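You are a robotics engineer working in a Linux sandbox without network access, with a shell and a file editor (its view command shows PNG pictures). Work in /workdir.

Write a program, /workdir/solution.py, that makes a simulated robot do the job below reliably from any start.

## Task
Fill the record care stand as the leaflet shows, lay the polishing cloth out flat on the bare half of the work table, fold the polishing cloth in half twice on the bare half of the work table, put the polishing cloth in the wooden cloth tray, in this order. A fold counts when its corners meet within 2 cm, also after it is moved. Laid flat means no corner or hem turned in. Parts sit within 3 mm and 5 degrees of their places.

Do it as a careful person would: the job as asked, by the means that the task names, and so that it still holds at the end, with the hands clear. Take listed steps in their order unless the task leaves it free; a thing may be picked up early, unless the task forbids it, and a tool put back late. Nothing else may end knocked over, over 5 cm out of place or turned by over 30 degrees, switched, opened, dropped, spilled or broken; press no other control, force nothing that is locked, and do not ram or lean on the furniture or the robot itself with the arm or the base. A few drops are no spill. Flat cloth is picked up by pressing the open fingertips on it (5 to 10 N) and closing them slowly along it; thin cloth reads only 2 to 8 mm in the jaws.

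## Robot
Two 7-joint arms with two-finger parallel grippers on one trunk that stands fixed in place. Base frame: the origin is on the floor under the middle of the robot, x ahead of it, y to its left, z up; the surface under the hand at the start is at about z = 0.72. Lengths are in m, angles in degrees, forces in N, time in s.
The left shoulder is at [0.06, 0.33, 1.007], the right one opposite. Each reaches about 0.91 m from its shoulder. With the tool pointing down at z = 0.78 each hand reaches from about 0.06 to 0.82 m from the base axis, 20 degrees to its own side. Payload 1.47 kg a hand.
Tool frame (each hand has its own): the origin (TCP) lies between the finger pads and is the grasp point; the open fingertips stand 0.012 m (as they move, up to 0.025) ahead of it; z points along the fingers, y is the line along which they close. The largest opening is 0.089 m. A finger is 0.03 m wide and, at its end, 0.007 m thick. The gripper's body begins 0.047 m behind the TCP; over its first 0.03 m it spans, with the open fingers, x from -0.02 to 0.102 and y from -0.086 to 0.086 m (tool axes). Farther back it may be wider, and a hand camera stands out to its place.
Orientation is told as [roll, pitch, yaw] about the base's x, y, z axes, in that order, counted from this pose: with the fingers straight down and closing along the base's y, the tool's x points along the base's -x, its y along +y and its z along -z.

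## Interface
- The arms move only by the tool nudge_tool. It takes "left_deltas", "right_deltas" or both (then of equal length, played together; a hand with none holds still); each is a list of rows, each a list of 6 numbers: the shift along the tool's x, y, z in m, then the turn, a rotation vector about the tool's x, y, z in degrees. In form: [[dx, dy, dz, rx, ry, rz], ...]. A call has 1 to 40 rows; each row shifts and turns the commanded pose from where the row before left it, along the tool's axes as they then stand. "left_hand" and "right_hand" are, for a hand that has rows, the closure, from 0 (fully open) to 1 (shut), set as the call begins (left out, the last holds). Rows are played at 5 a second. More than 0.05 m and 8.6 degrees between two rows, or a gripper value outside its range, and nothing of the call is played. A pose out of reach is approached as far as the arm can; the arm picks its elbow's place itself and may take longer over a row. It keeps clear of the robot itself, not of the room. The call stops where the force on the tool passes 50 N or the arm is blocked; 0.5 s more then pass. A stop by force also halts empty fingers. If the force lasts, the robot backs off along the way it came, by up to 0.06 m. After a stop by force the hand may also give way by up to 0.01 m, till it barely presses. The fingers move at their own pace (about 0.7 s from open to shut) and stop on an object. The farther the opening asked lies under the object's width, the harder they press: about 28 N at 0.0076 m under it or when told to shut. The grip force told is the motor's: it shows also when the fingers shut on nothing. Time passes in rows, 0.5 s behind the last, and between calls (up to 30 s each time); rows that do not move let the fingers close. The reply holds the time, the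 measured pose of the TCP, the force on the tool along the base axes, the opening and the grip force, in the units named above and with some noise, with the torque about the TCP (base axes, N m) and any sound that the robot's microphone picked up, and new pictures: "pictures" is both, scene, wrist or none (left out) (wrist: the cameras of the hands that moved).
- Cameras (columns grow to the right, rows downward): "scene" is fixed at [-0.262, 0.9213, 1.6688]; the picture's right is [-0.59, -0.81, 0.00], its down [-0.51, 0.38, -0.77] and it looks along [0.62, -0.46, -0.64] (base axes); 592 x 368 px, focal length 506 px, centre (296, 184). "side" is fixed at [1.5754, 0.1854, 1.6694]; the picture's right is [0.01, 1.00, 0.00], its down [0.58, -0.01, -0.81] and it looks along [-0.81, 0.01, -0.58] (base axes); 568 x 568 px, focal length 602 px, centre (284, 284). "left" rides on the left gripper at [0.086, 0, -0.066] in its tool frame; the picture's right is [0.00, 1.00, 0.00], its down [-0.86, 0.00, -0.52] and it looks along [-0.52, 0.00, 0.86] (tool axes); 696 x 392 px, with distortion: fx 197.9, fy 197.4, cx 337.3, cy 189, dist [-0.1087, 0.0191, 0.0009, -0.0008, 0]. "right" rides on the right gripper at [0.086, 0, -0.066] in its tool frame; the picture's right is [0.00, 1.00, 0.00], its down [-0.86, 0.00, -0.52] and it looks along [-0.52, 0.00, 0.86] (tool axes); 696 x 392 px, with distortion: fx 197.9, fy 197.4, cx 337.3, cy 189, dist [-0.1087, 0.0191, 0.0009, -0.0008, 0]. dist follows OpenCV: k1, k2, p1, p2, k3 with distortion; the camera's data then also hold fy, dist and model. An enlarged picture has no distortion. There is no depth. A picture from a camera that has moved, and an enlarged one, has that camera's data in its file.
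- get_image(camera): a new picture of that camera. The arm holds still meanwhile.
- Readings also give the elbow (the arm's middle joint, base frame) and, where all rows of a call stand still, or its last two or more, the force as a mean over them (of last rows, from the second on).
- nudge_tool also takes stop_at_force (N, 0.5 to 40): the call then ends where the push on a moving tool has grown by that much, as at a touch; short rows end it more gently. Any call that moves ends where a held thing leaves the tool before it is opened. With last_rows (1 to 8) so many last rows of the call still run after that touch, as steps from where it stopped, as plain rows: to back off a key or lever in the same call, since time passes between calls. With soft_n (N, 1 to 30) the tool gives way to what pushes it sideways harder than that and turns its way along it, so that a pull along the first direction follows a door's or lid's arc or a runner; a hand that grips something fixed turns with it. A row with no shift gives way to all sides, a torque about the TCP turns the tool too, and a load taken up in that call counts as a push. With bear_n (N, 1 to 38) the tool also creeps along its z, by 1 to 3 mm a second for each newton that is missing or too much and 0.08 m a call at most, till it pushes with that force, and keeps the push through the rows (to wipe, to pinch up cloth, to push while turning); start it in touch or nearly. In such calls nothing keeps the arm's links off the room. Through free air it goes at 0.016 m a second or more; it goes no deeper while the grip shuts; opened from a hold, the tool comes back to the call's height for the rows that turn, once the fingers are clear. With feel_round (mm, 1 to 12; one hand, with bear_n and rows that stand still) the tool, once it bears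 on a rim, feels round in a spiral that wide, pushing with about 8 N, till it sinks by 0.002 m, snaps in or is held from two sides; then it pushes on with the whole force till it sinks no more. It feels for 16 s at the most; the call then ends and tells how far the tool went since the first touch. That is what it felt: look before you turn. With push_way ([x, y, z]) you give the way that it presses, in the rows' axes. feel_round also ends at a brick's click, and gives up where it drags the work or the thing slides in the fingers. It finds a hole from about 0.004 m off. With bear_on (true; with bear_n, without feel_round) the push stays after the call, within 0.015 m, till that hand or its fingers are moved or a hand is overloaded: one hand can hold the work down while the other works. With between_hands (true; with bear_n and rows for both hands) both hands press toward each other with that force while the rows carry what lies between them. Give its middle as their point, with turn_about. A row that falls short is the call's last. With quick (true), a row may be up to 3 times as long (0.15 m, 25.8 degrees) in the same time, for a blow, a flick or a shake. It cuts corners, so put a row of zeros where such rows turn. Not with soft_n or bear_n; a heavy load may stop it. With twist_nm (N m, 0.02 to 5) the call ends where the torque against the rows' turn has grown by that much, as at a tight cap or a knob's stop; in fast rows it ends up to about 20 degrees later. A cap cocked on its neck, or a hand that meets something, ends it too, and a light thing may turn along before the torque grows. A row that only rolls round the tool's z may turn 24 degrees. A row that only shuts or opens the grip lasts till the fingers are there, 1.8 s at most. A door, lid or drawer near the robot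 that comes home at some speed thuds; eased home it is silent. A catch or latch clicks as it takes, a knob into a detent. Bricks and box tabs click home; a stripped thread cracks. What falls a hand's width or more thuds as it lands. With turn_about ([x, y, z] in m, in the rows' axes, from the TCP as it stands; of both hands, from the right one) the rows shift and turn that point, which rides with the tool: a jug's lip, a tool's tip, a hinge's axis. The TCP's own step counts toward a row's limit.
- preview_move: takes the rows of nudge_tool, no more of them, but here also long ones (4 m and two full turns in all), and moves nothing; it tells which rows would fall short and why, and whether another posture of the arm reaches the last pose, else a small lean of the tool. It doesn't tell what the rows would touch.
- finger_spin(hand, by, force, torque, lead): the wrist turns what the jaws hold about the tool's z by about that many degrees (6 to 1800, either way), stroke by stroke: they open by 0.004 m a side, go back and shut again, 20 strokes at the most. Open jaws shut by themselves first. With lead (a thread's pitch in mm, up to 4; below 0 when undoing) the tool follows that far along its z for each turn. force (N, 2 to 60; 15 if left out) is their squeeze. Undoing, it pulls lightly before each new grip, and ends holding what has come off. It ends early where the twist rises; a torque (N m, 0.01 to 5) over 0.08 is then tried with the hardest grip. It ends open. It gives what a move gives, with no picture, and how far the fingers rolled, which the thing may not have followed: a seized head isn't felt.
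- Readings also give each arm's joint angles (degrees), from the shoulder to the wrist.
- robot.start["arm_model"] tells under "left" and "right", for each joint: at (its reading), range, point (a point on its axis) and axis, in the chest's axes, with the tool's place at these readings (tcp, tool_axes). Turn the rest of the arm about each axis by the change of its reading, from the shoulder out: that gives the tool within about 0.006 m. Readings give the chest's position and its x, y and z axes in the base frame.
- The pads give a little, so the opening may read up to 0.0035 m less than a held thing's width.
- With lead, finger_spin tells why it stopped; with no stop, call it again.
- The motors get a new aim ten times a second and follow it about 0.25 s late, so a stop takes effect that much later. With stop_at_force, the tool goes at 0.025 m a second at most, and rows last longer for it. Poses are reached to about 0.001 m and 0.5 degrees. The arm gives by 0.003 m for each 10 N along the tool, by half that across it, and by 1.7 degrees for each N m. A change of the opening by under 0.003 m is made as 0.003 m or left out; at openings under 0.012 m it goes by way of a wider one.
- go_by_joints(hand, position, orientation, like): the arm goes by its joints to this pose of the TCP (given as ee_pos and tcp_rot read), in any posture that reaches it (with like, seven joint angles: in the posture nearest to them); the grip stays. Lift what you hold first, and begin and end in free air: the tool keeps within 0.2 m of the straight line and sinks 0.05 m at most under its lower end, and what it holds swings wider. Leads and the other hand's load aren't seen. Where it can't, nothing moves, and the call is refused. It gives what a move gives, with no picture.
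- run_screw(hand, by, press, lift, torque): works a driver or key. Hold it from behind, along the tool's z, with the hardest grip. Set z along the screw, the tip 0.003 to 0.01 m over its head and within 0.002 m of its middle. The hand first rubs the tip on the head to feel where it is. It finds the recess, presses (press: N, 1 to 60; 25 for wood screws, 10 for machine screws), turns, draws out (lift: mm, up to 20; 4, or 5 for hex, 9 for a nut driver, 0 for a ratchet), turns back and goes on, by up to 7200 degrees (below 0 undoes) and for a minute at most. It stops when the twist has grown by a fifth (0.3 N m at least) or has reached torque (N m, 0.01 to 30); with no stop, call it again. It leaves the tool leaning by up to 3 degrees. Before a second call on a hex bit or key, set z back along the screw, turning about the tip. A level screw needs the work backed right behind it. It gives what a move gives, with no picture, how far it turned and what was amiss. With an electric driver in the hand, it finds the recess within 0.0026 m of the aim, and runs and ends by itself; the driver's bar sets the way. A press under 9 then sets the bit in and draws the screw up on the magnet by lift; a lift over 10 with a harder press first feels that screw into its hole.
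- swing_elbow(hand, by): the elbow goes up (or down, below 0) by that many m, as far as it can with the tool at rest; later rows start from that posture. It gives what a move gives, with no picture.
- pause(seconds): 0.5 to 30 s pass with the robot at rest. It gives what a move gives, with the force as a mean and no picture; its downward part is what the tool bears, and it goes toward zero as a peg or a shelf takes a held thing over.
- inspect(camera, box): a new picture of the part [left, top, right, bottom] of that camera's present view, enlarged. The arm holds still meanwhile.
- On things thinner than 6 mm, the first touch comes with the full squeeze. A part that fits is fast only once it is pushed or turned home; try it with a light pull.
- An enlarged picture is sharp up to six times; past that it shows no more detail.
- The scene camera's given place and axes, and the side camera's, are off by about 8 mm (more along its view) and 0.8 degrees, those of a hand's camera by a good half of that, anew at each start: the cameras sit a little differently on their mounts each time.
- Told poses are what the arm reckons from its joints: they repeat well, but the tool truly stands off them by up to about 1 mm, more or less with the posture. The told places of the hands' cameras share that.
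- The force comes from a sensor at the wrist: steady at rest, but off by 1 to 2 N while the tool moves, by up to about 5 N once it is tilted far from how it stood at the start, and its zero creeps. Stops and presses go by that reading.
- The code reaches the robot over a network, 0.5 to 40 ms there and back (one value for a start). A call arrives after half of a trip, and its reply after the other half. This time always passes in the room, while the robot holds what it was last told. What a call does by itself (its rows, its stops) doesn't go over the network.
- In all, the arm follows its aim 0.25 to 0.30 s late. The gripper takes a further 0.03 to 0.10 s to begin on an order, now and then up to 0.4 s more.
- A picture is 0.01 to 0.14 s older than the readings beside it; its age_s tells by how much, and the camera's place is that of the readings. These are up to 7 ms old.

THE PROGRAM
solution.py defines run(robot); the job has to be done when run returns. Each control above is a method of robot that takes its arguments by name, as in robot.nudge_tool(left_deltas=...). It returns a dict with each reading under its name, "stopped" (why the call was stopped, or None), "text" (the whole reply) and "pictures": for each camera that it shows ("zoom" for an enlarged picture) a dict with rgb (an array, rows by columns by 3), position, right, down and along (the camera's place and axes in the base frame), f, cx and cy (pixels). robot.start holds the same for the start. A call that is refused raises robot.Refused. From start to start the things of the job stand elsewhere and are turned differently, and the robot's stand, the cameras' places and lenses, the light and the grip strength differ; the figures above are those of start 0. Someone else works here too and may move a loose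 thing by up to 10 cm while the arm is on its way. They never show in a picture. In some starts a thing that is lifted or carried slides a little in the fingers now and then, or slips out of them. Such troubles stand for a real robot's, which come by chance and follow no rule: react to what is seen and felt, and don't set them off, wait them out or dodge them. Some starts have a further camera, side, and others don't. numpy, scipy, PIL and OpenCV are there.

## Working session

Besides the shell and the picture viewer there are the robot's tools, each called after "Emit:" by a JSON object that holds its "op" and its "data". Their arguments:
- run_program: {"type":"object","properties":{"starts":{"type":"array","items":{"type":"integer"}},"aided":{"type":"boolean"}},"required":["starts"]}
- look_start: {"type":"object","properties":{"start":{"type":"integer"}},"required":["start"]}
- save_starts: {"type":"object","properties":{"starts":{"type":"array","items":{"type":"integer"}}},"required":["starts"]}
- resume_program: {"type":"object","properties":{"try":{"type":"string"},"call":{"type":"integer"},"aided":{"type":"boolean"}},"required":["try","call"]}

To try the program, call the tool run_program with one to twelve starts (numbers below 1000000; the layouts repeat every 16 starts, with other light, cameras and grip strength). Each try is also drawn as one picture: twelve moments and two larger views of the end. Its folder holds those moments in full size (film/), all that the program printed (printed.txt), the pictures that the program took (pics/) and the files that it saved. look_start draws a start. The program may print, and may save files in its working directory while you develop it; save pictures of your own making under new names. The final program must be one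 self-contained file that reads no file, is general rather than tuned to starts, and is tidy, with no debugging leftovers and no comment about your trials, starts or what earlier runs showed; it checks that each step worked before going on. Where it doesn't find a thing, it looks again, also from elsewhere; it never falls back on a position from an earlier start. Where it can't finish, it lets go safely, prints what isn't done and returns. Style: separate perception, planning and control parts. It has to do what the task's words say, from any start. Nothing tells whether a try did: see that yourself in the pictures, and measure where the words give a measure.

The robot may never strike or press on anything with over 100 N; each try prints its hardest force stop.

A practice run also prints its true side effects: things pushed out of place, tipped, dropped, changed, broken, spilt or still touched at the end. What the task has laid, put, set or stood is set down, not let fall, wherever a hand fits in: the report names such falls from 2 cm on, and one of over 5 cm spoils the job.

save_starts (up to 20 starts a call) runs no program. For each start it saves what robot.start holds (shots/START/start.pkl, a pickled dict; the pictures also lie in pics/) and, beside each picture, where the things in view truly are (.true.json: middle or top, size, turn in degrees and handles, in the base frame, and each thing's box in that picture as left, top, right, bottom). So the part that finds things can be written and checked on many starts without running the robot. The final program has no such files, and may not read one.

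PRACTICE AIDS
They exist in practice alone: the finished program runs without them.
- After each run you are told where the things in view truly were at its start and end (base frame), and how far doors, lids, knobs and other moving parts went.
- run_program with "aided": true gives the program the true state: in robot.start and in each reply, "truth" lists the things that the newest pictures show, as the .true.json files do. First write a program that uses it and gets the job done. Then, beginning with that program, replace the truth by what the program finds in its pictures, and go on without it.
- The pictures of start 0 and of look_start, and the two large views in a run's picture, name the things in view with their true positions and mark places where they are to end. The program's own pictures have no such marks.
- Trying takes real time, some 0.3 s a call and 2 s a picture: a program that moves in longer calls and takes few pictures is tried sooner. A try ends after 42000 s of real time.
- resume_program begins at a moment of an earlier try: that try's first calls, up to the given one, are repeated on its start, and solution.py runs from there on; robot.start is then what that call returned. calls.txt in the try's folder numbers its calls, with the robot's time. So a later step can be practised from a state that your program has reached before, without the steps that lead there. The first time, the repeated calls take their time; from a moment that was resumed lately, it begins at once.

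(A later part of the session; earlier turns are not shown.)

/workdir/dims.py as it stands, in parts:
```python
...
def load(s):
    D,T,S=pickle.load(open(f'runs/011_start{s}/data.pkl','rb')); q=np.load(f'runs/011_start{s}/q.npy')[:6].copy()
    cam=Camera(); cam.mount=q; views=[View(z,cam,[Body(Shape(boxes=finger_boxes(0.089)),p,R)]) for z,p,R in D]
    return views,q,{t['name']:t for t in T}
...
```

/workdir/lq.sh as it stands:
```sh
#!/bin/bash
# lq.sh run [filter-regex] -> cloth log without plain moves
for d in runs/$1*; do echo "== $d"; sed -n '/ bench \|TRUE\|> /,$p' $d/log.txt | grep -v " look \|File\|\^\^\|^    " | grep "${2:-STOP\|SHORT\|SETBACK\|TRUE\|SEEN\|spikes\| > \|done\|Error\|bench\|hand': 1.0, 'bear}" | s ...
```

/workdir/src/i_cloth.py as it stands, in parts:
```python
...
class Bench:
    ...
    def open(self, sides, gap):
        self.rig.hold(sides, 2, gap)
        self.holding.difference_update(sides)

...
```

```bash
cd /workdir && cat src/h_stand.py
```

```text
# ======================================================================================
# The job, step 1: filling the stand
# ======================================================================================

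PARKED = {"left": ([0.40, 0.33, 1.05], 45), "right": ([0.40, -0.25, 1.05], -30)}
FIRST_LOOKS = (([0.34, 0.36, 1.13], 30), ([0.36, 0.55, 1.13], 15), ([0.36, 0.15, 1.13], 60), ([0.48, 0.40, 1.16], 90))
BOARD_LOOKS = (([-0.17, -0.13, 0.35], 30), ([-0.19, 0.14, 0.35], 20), ([0.0, 0.08, 0.34], 150), ([-0.03, -0.16, 0.33], 95))
IN_HAND_SPREAD = np.array([0.003, 0.003, 0.003, 0.05, 0.05, 0.02])


@dataclass
class Load:
    """A part in the hand: its grasp, where it came from and its pose in the tool's frame. as_seen is that
    pose as a picture alone told it when the part was taken, and merit the evidence for it."""
    part: Part
    grasp: Grasp
    origin: Pose
    in_hand: Pose
    as_seen: Pose
    merit: float

    def tool_for(self, place):
        """The pose of the tool that has the part at a place."""
        return place.carrying(self.in_hand.inverse())


class StandWork:
    """Finds the board, the stand and the parts, and puts the parts in their places with the left hand."""

    side = "left"

    def __init__(self, rig):
        self.rig = rig
        self.board = self.stand = self.load = None
        self.loose = {}
        self.seated = set()

    # ---- what is where ----

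    def other_parts(self, but=None):
        places = {**self.loose, **{part: self.seat(part) for part in self.seated}}
        return [body for part, body in places.items() if part is not but]

    def things(self, but=None):
        return [self.stand, *self.other_parts(but)]

    def obstacles(self, but=None):
        return [Body(LEAFLET, self.stand.at, self.stand.axes), *self.things(but)]

    def seat(self, part):
        return Body(part.shape, self.stand.world([*part.seat, STAND_FLOOR]), self.stand.axes)

    def note(self, part, body):
        """Notes that a part was seen as body, or that its place isn't known (None)."""
        self.loose.pop(part, None)
        self.seated.discard(part)
        if body is None:
            return
        seat = self.seat(part)
        if apart(body.at, seat.at) < 0.003 and (part.is_round or abs(wrapped(body.yaw - seat.yaw, 180)) < 4):
            self.seated.add(part)
        else:
            self.loose[part] = body

    def floor_under(self, point):
        """The height of what is under a point: the stand's plate, the board or the table."""
        for body, level in ((self.stand, BOARD_Z + STAND_FLOOR), (self.board, BOARD_Z)):
            if body.distance(at_height(point, body.at[2] + 0.003)[None])[0] < 0:
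                return level
        return TABLE_Z

    # ---- looking ----

    def look_at_board(self, offset, turn, half=0.16):
        """A view of the board from a camera place given in the board's frame."""
        middle, eye = at_height(self.board.at, BOARD_Z), self.board.world(offset)
        self.travel(look_pose(self.side, eye, middle, yaw_for(self.side, eye, turn)), WIDEST_GAP)
        return self.rig.look(self.side, np.vstack([around(middle, half), around(self.board.world([0.085, 0.03, 0.11]), 0.06)]))

    def find_stand(self):
        """Finds the board, the stand and the parts, and with them how the hand's camera sits."""
        camera, enough = self.rig.cameras[self.side], 0.6 - 0.035 * len(self.seated)
        mount = camera.mount
        self.stand, self.loose, self.seated = None, {}, set()
        for eye, turn in FIRST_LOOKS:
            eye = np.array(eye)
            self.travel(look_pose(self.side, eye, np.array([0.6, eye[1], BOARD_Z]), yaw_for(self.side, eye, turn)), WIDEST_GAP)
            self.board = find_board(self.rig.look(self.side))
            if self.board is None:
                continue
            view = self.rig.look(self.side, around(at_height(self.board.at, BOARD_Z), 0.16))
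            balance_colours(view, self.board)
            if sight_stand(view, self.board, 0.75 * enough) is None:
                continue
            views = [self.look_at_board(*look) for look in BOARD_LOOKS]
            found = settle_stand(views, self.board, enough)
            if found:
                self.board, self.stand = found
                self.search(PARTS, views)
                return
            camera.mount = mount
        raise Unfinished("the record care stand wasn't found")

    def follow_stand(self, views):
        """Brings the stand's place up to date, with a new search if the views don't show it near the old one."""
        stand = locate(views, [self.stand], 0.004, self.other_parts(), 0.4)
        if stand is None:
            self.find_stand()
        else:
            self.stand = stand
        return stand is not None

    def search(self, parts, views):
        """Searches the views for some parts: in their places first, and then all round the board."""
        for part in parts:
            self.note(part, locate(views, [self.seat(part)], 0.002, self.things(part), 0.45))
        for part in parts:
            turns = [0] if part.is_round else range(-90, 90, 6)
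            for level in (BOARD_Z, BOARD_Z + STAND_FLOOR, TABLE_Z):
                if part not in self.seated and part not in self.loose:
                    guesses = [Body(part.shape, at_height(self.board.at, level), about_up(self.stand.yaw + turn)) for turn in turns]
                    self.note(part, locate(views, guesses, 0.26, self.things(), 0.5, possible=lambda body: self.floor_under(body.at) == level))

    def find_part(self, part):
        """Looks for a part from one side after another."""
        views = []
        for look in (*BOARD_LOOKS[::-1], ([-0.22, 0.0, 0.42], 25)):
            views.append(self.look_at_board(*look, half=0.22))
            if len(views) >= 2 and self.follow_stand(views[-2:]):
                self.search([part], views[-2:])
            if part in self.seated or part in self.loose:
                return
        raise Setback(f"the {part.name} isn't to be seen")

    def close_view(self, body):
        return self.rig.look(self.side, np.vstack([body.skin(0.02), body.skin(0.02) * 1.25 - body.middle * 0.25, around(body.at, 0.04)]))

    def recheck(self, part, body, reach):
        """Notes the part where a close look shows it near body, or else forgets it. Returns what was seen."""
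        seen = locate([self.close_view(body)], [body], reach, self.things(part), 0.38)
        self.note(part, seen)
        return seen

    def seen_in_hand(self, view, body, others):
        """The held body's pose in the tool's frame as the view alone tells it, and the evidence for that."""
        body = fit(body, view, others, IN_HAND_SPREAD, (0.005, 0.004, 0.003, 0.002, 0.0015, 0.001, 0.001))
        return self.rig.pose(self.side).relative(body), evidence(view, body, others)

    # ---- moving ----

    def travel(self, goal, gap=None):
        """Goes to goal over all that stands about; a load is carried low and slowly."""
        skin = hand_shape(max(self.rig.gap(self.side), gap or 0)).skin(0.015)
        obstacles = [TABLE]
        if self.stand is not None:
            obstacles += [self.board, *self.things(self.load and self.load.part)]
        if self.load:
            skin = np.vstack([skin, self.load.in_hand.world(self.load.part.shape.skin(0.008))])
        path = route(self.side, self.rig.pose(self.side), goal, skin, obstacles, 0.010 if self.load else 0.025)
        stopped = self.rig.move({self.side: path}, 0.12 if self.load else 0.2, None if gap is None else {self.side: gap})
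        if stopped:
            raise Setback(stopped)

    def rise(self, height):
        self.rig.move({self.side: [self.rig.pose(self.side).shifted(UP * height)]}, 0.08)

    def is_holding(self):
        return self.load is not None and self.rig.gap(self.side) > 0.006 + max(self.load.grasp.width - 0.012, 0)

    # ---- handling a part ----

    def pick(self, part):
        """Takes a part, having made sure from close by that it is still there."""
        for _ in range(3):
            body = self.loose[part]
            grasp = plan_grasp(self.side, part, body, self.seat(part), self.obstacles(part))
            if grasp is None:
                raise Setback(f"there is no room to take the {part.name}")
            rise = part.shape.height - grasp.pose.at[2] + 0.045
            self.travel(body.carrying(grasp.pose).shifted(UP * rise), grasp.opening)
            seen = self.recheck(part, body, 0.016)
            if seen is None:
                raise Setback(f"the {part.name} isn't where it was")
            if part in self.seated:
                raise Setback(f"the {part.name} sits in its place already")
            if apart(seen.at, body.at) < 0.005:
                break
        else:
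            raise Setback(f"the {part.name} doesn't stay where it is seen")
        origin = Pose(seen.at, body.axes if part.is_round else seen.axes)
        goal = origin.carrying(grasp.pose)
        if self.rig.move({self.side: [goal.shifted(UP * (rise - 0.012)), goal]}, 0.05, stop_at_force=4):
            raise Setback(f"the fingers met something on the way to the {part.name}")
        self.rig.hold([self.side], 4, grasp.width - 0.012)
        if not -0.005 < self.rig.gap(self.side) - grasp.width < 0.003:
            raise Setback(f"the {part.name} isn't between the fingers")
        view, others = self.close_view(seen), self.things(part)
        held = seen.put(origin)
        held = fit(held, view, others, LEVEL_SPREAD * [1, 1, 1, 1, 1, not part.is_round])
        in_hand = self.rig.pose(self.side).relative(held)
        self.load = Load(part, grasp, origin, in_hand, *self.seen_in_hand(view, held, others))
        self.note(part, None)

    def note_slide(self, view):
        """Brings the load's pose in the hand up to date if the view clearly shows that it has slid."""
        load, others = self.load, self.things()
        expected = self.seat(load.part).put(self.rig.pose(self.side).carrying(load.as_seen))
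        unmoved = evidence(view, expected, others)
        seen, merit = self.seen_in_hand(view, expected, others)
        if unmoved < 0.6 * load.merit and merit > max(0.75 * load.merit, unmoved + 0.2):
            load.in_hand = seen.carrying(load.as_seen.relative(load.in_hand))
            load.as_seen = seen

    def aim(self):
        """Looks at the held part and at its place. Returns the tool's pose that has the part seated."""
        part = self.load.part
        held = self.seat(part).put(self.rig.pose(self.side).carrying(self.load.in_hand))
        view = self.rig.look(self.side, np.vstack([held.skin(0.02), around(self.seat(part).at, 0.06)]))
        if not self.is_holding():
            raise Setback(f"the {part.name} has slipped out")
        self.note_slide(view)
        others = [held, *self.other_parts()]
        stand = fit(self.stand, view, others, searches=(0.003, 0.002, 0.0015, 0.001))
        if evidence(view, stand, others) < 0.35:
            raise Setback("the stand isn't where it was")
        self.stand = stand
        return self.load.tool_for(self.seat(part))

    def insert(self, goal):
        """Lowers the load into its place, feeling for it if it lands on the rim. Returns whether it is home."""
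        def is_home():
            return self.rig.pose(self.side).at[2] < goal.at[2] + 0.0025

        above = goal.shifted(UP * (self.load.part.depth + 0.004))
        self.rig.move({self.side: [above]}, 0.04, rest=1)
        self.rig.settle(self.side, above)
        self.rig.move({self.side: [goal.shifted(UP * -0.003)]}, 0.012, rest=0, stop_at_force=3)
        if not is_home() and self.is_holding():
            down = [float(way) for way in -UP @ self.rig.pose(self.side).axes]
            self.rig.hold([self.side], 4, bear_n=6, feel_round=3, push_way=down)
        return is_home()

    def let_go(self):
        load, self.load = self.load, None
        self.rig.hold([self.side], 3, max(load.grasp.release, self.rig.gap(self.side) + 0.006))
        self.rise(load.part.shape.height - load.grasp.pose.at[2] + 0.045)

    def put_in(self, part):
        self.pick(part)
        for _ in range(3):
            self.travel(self.load.tool_for(self.seat(part)).shifted(UP * (part.depth + 0.014)))
            if self.insert(self.aim()):
                self.let_go()
                self.recheck(part, self.seat(part), 0.002)
                return
        raise Setback(f"the {part.name} doesn't go into its place")

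    def back_off(self):
        """After a setback: sets down what is held where it came from, and lifts the hand clear."""
        if self.is_holding():
            goal = self.load.tool_for(self.load.origin)
            try:
                self.travel(goal.shifted(UP * 0.02))
            except Setback:
                pass
        if self.is_holding():
            self.rig.move({self.side: [self.rig.pose(self.side).shifted(UP * -0.06)]}, 0.025, rest=0, stop_at_force=3)
            self.let_go()
        elif self.rig.pose(self.side).at[2] < 0.9:
            self.rig.hold([self.side], 2, min(self.rig.gap(self.side) + 0.006, WIDEST_GAP))
            self.rise(0.06)
        self.load = None

    def fill(self):
        """Puts the parts in, in the leaflet's order, and checks at the end that they all sit."""
        self.find_stand()
        for _ in range(3):
            for part in PARTS:
                self.see_to(part)
            views = [self.look_at_board(*look) for look in BOARD_LOOKS[::3]]
            if self.follow_stand(views):
                self.search(PARTS, views)
            if len(self.seated) == len(PARTS):
                return
        raise Unfinished("not all parts stay in their places in the stand")

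    def see_to(self, part):
        trouble = f"the {part.name} doesn't sit in its place"
        for _ in range(7):
            try:
                if part not in self.seated and part not in self.loose:
                    self.find_part(part)
                if part in self.seated:
                    return
                self.put_in(part)
            except Setback as setback:
                trouble = str(setback)
                self.back_off()
                self.note(part, None)
        raise Unfinished(trouble)
```

```bash
cd /workdir && for r in 029 030 042 043 044 045 047 076; do ./lq.sh $r "SEEN\|TRUE" 230 | tail -n 4; done; python - <<'E'
import json,glob,numpy as np
for s in range(16):
    f=glob.glob(f'shots/{s}/pics/*scene.true.json') or glob.glob(f'shots/{s}/*/*.true.json')
    if not f: print(s,'none'); continue
    t=json.load(open(f[0])); t=t['things'] if isinstance(t,dict) else t
    d={x['name']:x for x in t}
    if s==0: print(list(d))
    g=lambda k:[np.round(v.get('centre') or v.get('top'),3).tolist()[:2] for n,v in d.items() if k in n]
    print(s,g('board'),g('tray'),g('polishing cloth'))
E
```

```text
130.7 SEEN area 0.91 sq [123.7 -5.5] -10.2 sides [ 7.8 -3 -1.9 -4.8] [44.8 28.7 2 9 ] corners [47.7 9.5 3.4 13.8] hems [False, True] flat False
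130.7 TRUE [[-7, -139, 2], [2, 163, 1], [302, 119, 1], [250, -179, 1]] open 0.88 top 16 sides [260.3 302.2 303.4 302.7]
144.5 SEEN area 0.96 sq [144.6 -4.4] -8.8 sides [ 0.4 -3.8 -1.7 -2.2] [22.5 8.1 2.8 6.3] corners [27.1 7.6 3 7.1] hems [False, True] flat False
144.5 TRUE [[-3, -138, 2], [15, 167, 1], [322, 126, 1], [276, -176, 1]] open 0.93 top 17 sides [281.7 305.6 309.9 305.6]
== runs/030_start8
 96.2 TRUE [[55, -92, 1], [117, 215, 1], [250, 147, 7], [259, -125, 18]] open 0.77 top 23 sides [207.5 313.4 150 272.3]
145.8 SEEN area 0.99 sq [180 -1.1] 0.0 sides [-2 -3.7 -4 -9 ] [15 6.1 17.6 2.6] corners [ 3.6 9.6 5.9 17.3] hems [True, False] flat False
145.8 TRUE [[28, -155, 3], [46, 155, 1], [338, 150, 1], [338, -149, 1]] open 0.97 top 16 sides [310 310.6 292.1 299 ]
== runs/042_start8
185.4 TRUE [[32, -152, 3], [-1, 130, 1], [275, 172, 1], [338, -128, 1]] open 0.9 top 15 sides [306.9 283.8 279 306.3]
== runs/043_start8
155.4 TRUE [[-15, -155, -44], [-7, 157, -39], [257, 154, 1], [258, -150, 1]] open 0.85 top 13 sides [276.7 312.2 267 304 ]
173.2 SEEN flat area 0.82 [177.3 2.1] 1.0 sides [-3.3 -7.1 54.8 -5.1] [ 3.1 39.4 63.7 41.7]
173.2 TRUE [[28, -155, 4], [24, 159, 1], [270, 158, 1], [282, -141, 1]] open 0.79 top 27 sides [254.4 314 246 299.2]
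== runs/044_start8
179.8 TRUE [[18, -156, 4], [16, 158, 1], [332, 151, 1], [332, -153, 1]] open 0.99 top 9 sides [314 314 316.1 304 ]
201.3 TRUE [[20, -155, 6], [19, 158, 2], [18, 159, 1], [19, -155, 1]] open 0.49 top 21 sides [ 5.1 313 1.7 314 ]
204.7 TRUE [[20, -155, 6], [19, 158, 2], [18, 159, 1], [18, -155, 1]] open 0.51 top 6 sides [ 5.4 313 1.7 314 ]
215.6 SEEN fold1 area 0.50 [94.4 0.6] -0.1 sides [-3.3 -1.6 -3.5 -2.6] [1.7 0.7 2.4 0.7]
215.6 TRUE [[20, -155, 6], [19, 158, 2], [18, 159, 1], [18, -155, 1]] open 0.51 top 6 sides [ 5.4 313 1.7 314 ]
258.5 TRUE [[-46, 76, 33], [-44, 48, 16], [87, -113, 1], [-47, -66, -75]] open 0.19 top 173 sides [178.4 32.8 208.1 161.1]
262.5 TRUE [[37, 75, 3], [29, 69, 3], [-18, -155, -54], [-32, -88, -50]] open 0.34 top 27 sides [184.8 10 235.9 68.6]
283.3 SEEN fold2 area 0.32 [ 92.4 -12.8] -10.7 sides [-24.8 -49.8 -4 -4.5] [ 2.7 18.9 10.1 2.1]
283.3 TRUE [[36, 75, 3], [28, 69, 3], [-17, -154, -56], [-30, -88, -52]] open 0.35 top 27 sides [184.3 10 235 67.4]
278.7 TRUE [[-49, 55, 24], [-34, 51, 21], [-36, 57, 20], [-45, 55, 23]] open 0.06 top 179 sides [ 4.1 15.8 6.4 9.7]
282.8 TRUE [[28, 64, 7], [26, 61, 1], [27, 66, 1], [27, 64, 4]] open 0.22 top 36 sides [3.2 7 5.1 3.6]
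286.1 TRUE [[27, 63, 7], [26, 61, 1], [26, 66, 1], [27, 64, 4]] open 0.26 top 10 sides [3.2 6.4 5 3.7]
286.1 TRUE [[27, 63, 7], [26, 61, 1], [26, 66, 1], [27, 64, 4]] open 0.26 top 10 sides [3.2 6.4 5 3.7]
['record wash bottle', 'stylus fluid vial', 'record weight', 'single adaptor', 'velvet record brush', 'bubble level', 'polishing cloth', 'bare half of the work table', 'tray', 'wooden cloth tray', 'cream care board', 'record care stand']
0 [[0.565, 0.53]] [[0.518, -0.177], [0.518, -0.177]] [[0.554, 0.234]]
1 [[0.665, 0.38]] [[0.616, -0.298], [0.616, -0.298]] [[0.654, 0.084]]
2 [[0.615, 0.43]] [[0.553, -0.254], [0.553, -0.254]] [[0.604, 0.134]]
3 [[0.665, 0.48]] [[0.617, -0.22], [0.617, -0.22]] [[0.654, 0.184]]
4 [[0.615, 0.38]] [[0.576, -0.257]] [[0.604, 0.084]]
5 [[0.515, 0.48]] [[0.453, -0.154], [0.453, -0.154]] [[0.504, 0.184]]
6 [[0.665, 0.48]] [[0.607, -0.22], [0.607, -0.22]] [[0.654, 0.185]]
7 [[0.665, 0.43]] [[0.622, -0.26]] [[0.654, 0.134]]
8 [[0.565, 0.48]] [[0.509, -0.18], [0.509, -0.18]] [[0.554, 0.185]]
9 [[0.565, 0.38]] [[0.507, -0.275]] [[0.554, 0.084]]
10 [[0.565, 0.38]] [[0.525, -0.285]] [[0.554, 0.084]]
11 [[0.665, 0.43]] [[0.605, -0.218], [0.605, -0.218]] [[0.654, 0.134]]
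12 [[0.665, 0.43]] [[0.619, -0.259], [0.619, -0.259]] [[0.654, 0.135]]
13 [[0.515, 0.38]] [[0.458, -0.29], [0.458, -0.29]] [[0.504, 0.085]]
14 [[0.515, 0.53]] [[0.468, -0.134], [0.468, -0.134]] [[0.504, 0.234]]
15 [[0.665, 0.38]] [[0.609, -0.284]] [[0.654, 0.084]]
```

```bash
cd /workdir && python - <<'E'
import json,glob,numpy as np
for s in (0,3,13):
    f=glob.glob(f'shots/{s}/pics/*scene.true.json')
    t=json.load(open(f[0])); t=t['things'] if isinstance(t,dict) else t
    for x in t:
        if x['name'] in('bare half of the work table','tray','wooden cloth tray','polishing cloth'): print(s,x)
E
cat src/b_things.py | sed -n 1,200p | grep -n "TRAY\|CLOTH\|TABLE\|def " ; grep -n "^def \|^class \|    def " src/c_edges.py
```

```text
0 {'name': 'polishing cloth', 'centre': [0.554, 0.234, 0.742], 'corners': [[0.636, 0.168, 0.725], [0.634, 0.276, 0.728], [0.478, 0.295, 0.735], [0.455, 0.217, 0.732]], 'top_z': 0.793, 'own_corners': [[0.574, 0.213, 0.721], [0.636, 0.168, 0.725], [0.55, 0.274, 0.721], [0.449, 0.256, 0.721]], 'lies_open': 0.21, 'box': [294, 177, 349, 231]}
0 {'name': 'bare half of the work table', 'top': [0.65, 0.46, 0.72], 'size': [1.66, 0.54], 'yaw': -90.0}
0 {'name': 'tray', 'top': [0.518, -0.177, 0.725], 'size': [0.215, 0.215], 'yaw': -98.0}
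0 {'name': 'wooden cloth tray', 'centre': [0.518, -0.177, 0.731], 'size': [0.225, 0.225, 0.022], 'yaw': -98.0, 'tilt': 0, 'foot_top_z': [0.72, 0.742], 'box': [381, 130, 475, 191]}
3 {'name': 'polishing cloth', 'centre': [0.654, 0.184, 0.742], 'corners': [[0.736, 0.118, 0.725], [0.734, 0.226, 0.728], [0.578, 0.245, 0.735], [0.555, 0.167, 0.732]], 'top_z': 0.793, 'own_corners': [[0.674, 0.163, 0.721], [0.736, 0.118, 0.725], [0.65, 0.224, 0.721], [0.549, 0.206, 0.721]], 'lies_open': 0.21, 'box': [237, 167, 309, 219]}
3 {'name': 'bare half of the work table', 'top': [0.75, 0.41, 0.72], 'size': [1.66, 0.54], 'yaw': -90.0}
3 {'name': 'tray', 'top': [0.617, -0.22, 0.725], 'size': [0.215, 0.215], 'yaw': -90.0}
3 {'name': 'wooden cloth tray', 'centre': [0.617, -0.22, 0.731], 'size': [0.225, 0.225, 0.022], 'yaw': -90.0, 'tilt': 0, 'foot_top_z': [0.72, 0.742], 'box': [264, 99, 336, 142]}
13 {'name': 'polishing cloth', 'centre': [0.504, 0.085, 0.742], 'corners': [[0.586, 0.018, 0.725], [0.584, 0.126, 0.728], [0.428, 0.145, 0.735], [0.405, 0.067, 0.732]], 'top_z': 0.793, 'own_corners': [[0.524, 0.063, 0.721], [0.586, 0.018, 0.725], [0.5, 0.124, 0.721], [0.398, 0.106, 0.721]], 'lies_open': 0.21, 'box': [219, 143, 315, 199]}
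13 {'name': 'bare half of the work table', 'top': [0.6, 0.31, 0.72], 'size': [1.66, 0.54], 'yaw': -90.0}
13 {'name': 'tray', 'top': [0.458, -0.29, 0.725], 'size': [0.215, 0.215], 'yaw': -88.0}
13 {'name': 'wooden cloth tray', 'centre': [0.458, -0.29, 0.731], 'size': [0.225, 0.225, 0.022], 'yaw': -88.0, 'tilt': 0, 'foot_top_z': [0.72, 0.742], 'box': [271, 227, 466, 368]}
5:TABLE_Z = 0.72
6:TABLE = Body(Shape(boxes=[(0, 2000, -2000, 2000, -50, 0)]), (0, 0, TABLE_Z))
9:BOARD_Z = TABLE_Z + BOARD.height
39:    def is_round(self):
78:TRAY = Shape(boxes=[(-112.5, 112.5, -112.5, 112.5, 0, 5), (-112.5, -107.5, -112.5, 112.5, 0, 21.5), (107.5, 112.5, -112.5, 112.5, 0, 21.5),
81:TRAY_FLOOR = 0.005
82:TRAY_ROOM = 0.215
84:CLOTH_SIDE = 0.315
106:def fingertip_reach(gap):
111:def hand_shape(gap, whole=True):
5:class Camera:
9:    def __init__(self):
14:class View:
17:    def __init__(self, picture, camera, screens=()):
28:    def pose(self, mount=None):
33:    def eye(self):
36:    def project(self, points, mount=None):
41:    def on_plane(self, pixels, z):
47:    def shows(self, points, others=(), border=4):
57:    def ratios(self):
62:    def mask(self, colour):
68:    def edge_tensor(self, blur):
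76:def sample(image, pixels):
82:def visible_edges(view, body, others):
90:class EdgeMatches:
93:    def __init__(self, view, body, others, search):
116:    def misses(self, body, mount=None):
121:def solve(residuals, spread, scale):
142:def fit(body, view, others=(), spread=LEVEL_SPREAD, searches=(0.003, 0.003, 0.002, 0.0012, 0.001)):
152:def calibrate(sightings, bodies):
160:    def shifted(change):
163:    def residuals(change):
173:def evidence(view, body, others=()):
184:def colour_agreement(view, body, shifts, in_sight):
195:def likely_places(view, guesses, reach, step, count):
225:def joint_evidence(views, body, others=()):
232:def locate(views, guesses, reach, others=(), enough=0.5, spread=LEVEL_SPREAD, possible=None):
247:class Plan:
250:    def __init__(self, frame, half, step):
256:    def of(self, view, image):
260:    def known(self, view):
268:def find_pattern(view, tones, plan, pattern):
286:def find_board(view):
288:    def pattern(deep, wide, x):
295:def sight_stand(view, board, enough):
297:    def guesses(turns, rises):
308:def settle_stand(views, board, enough):
324:def balance_colours(view, board):
```

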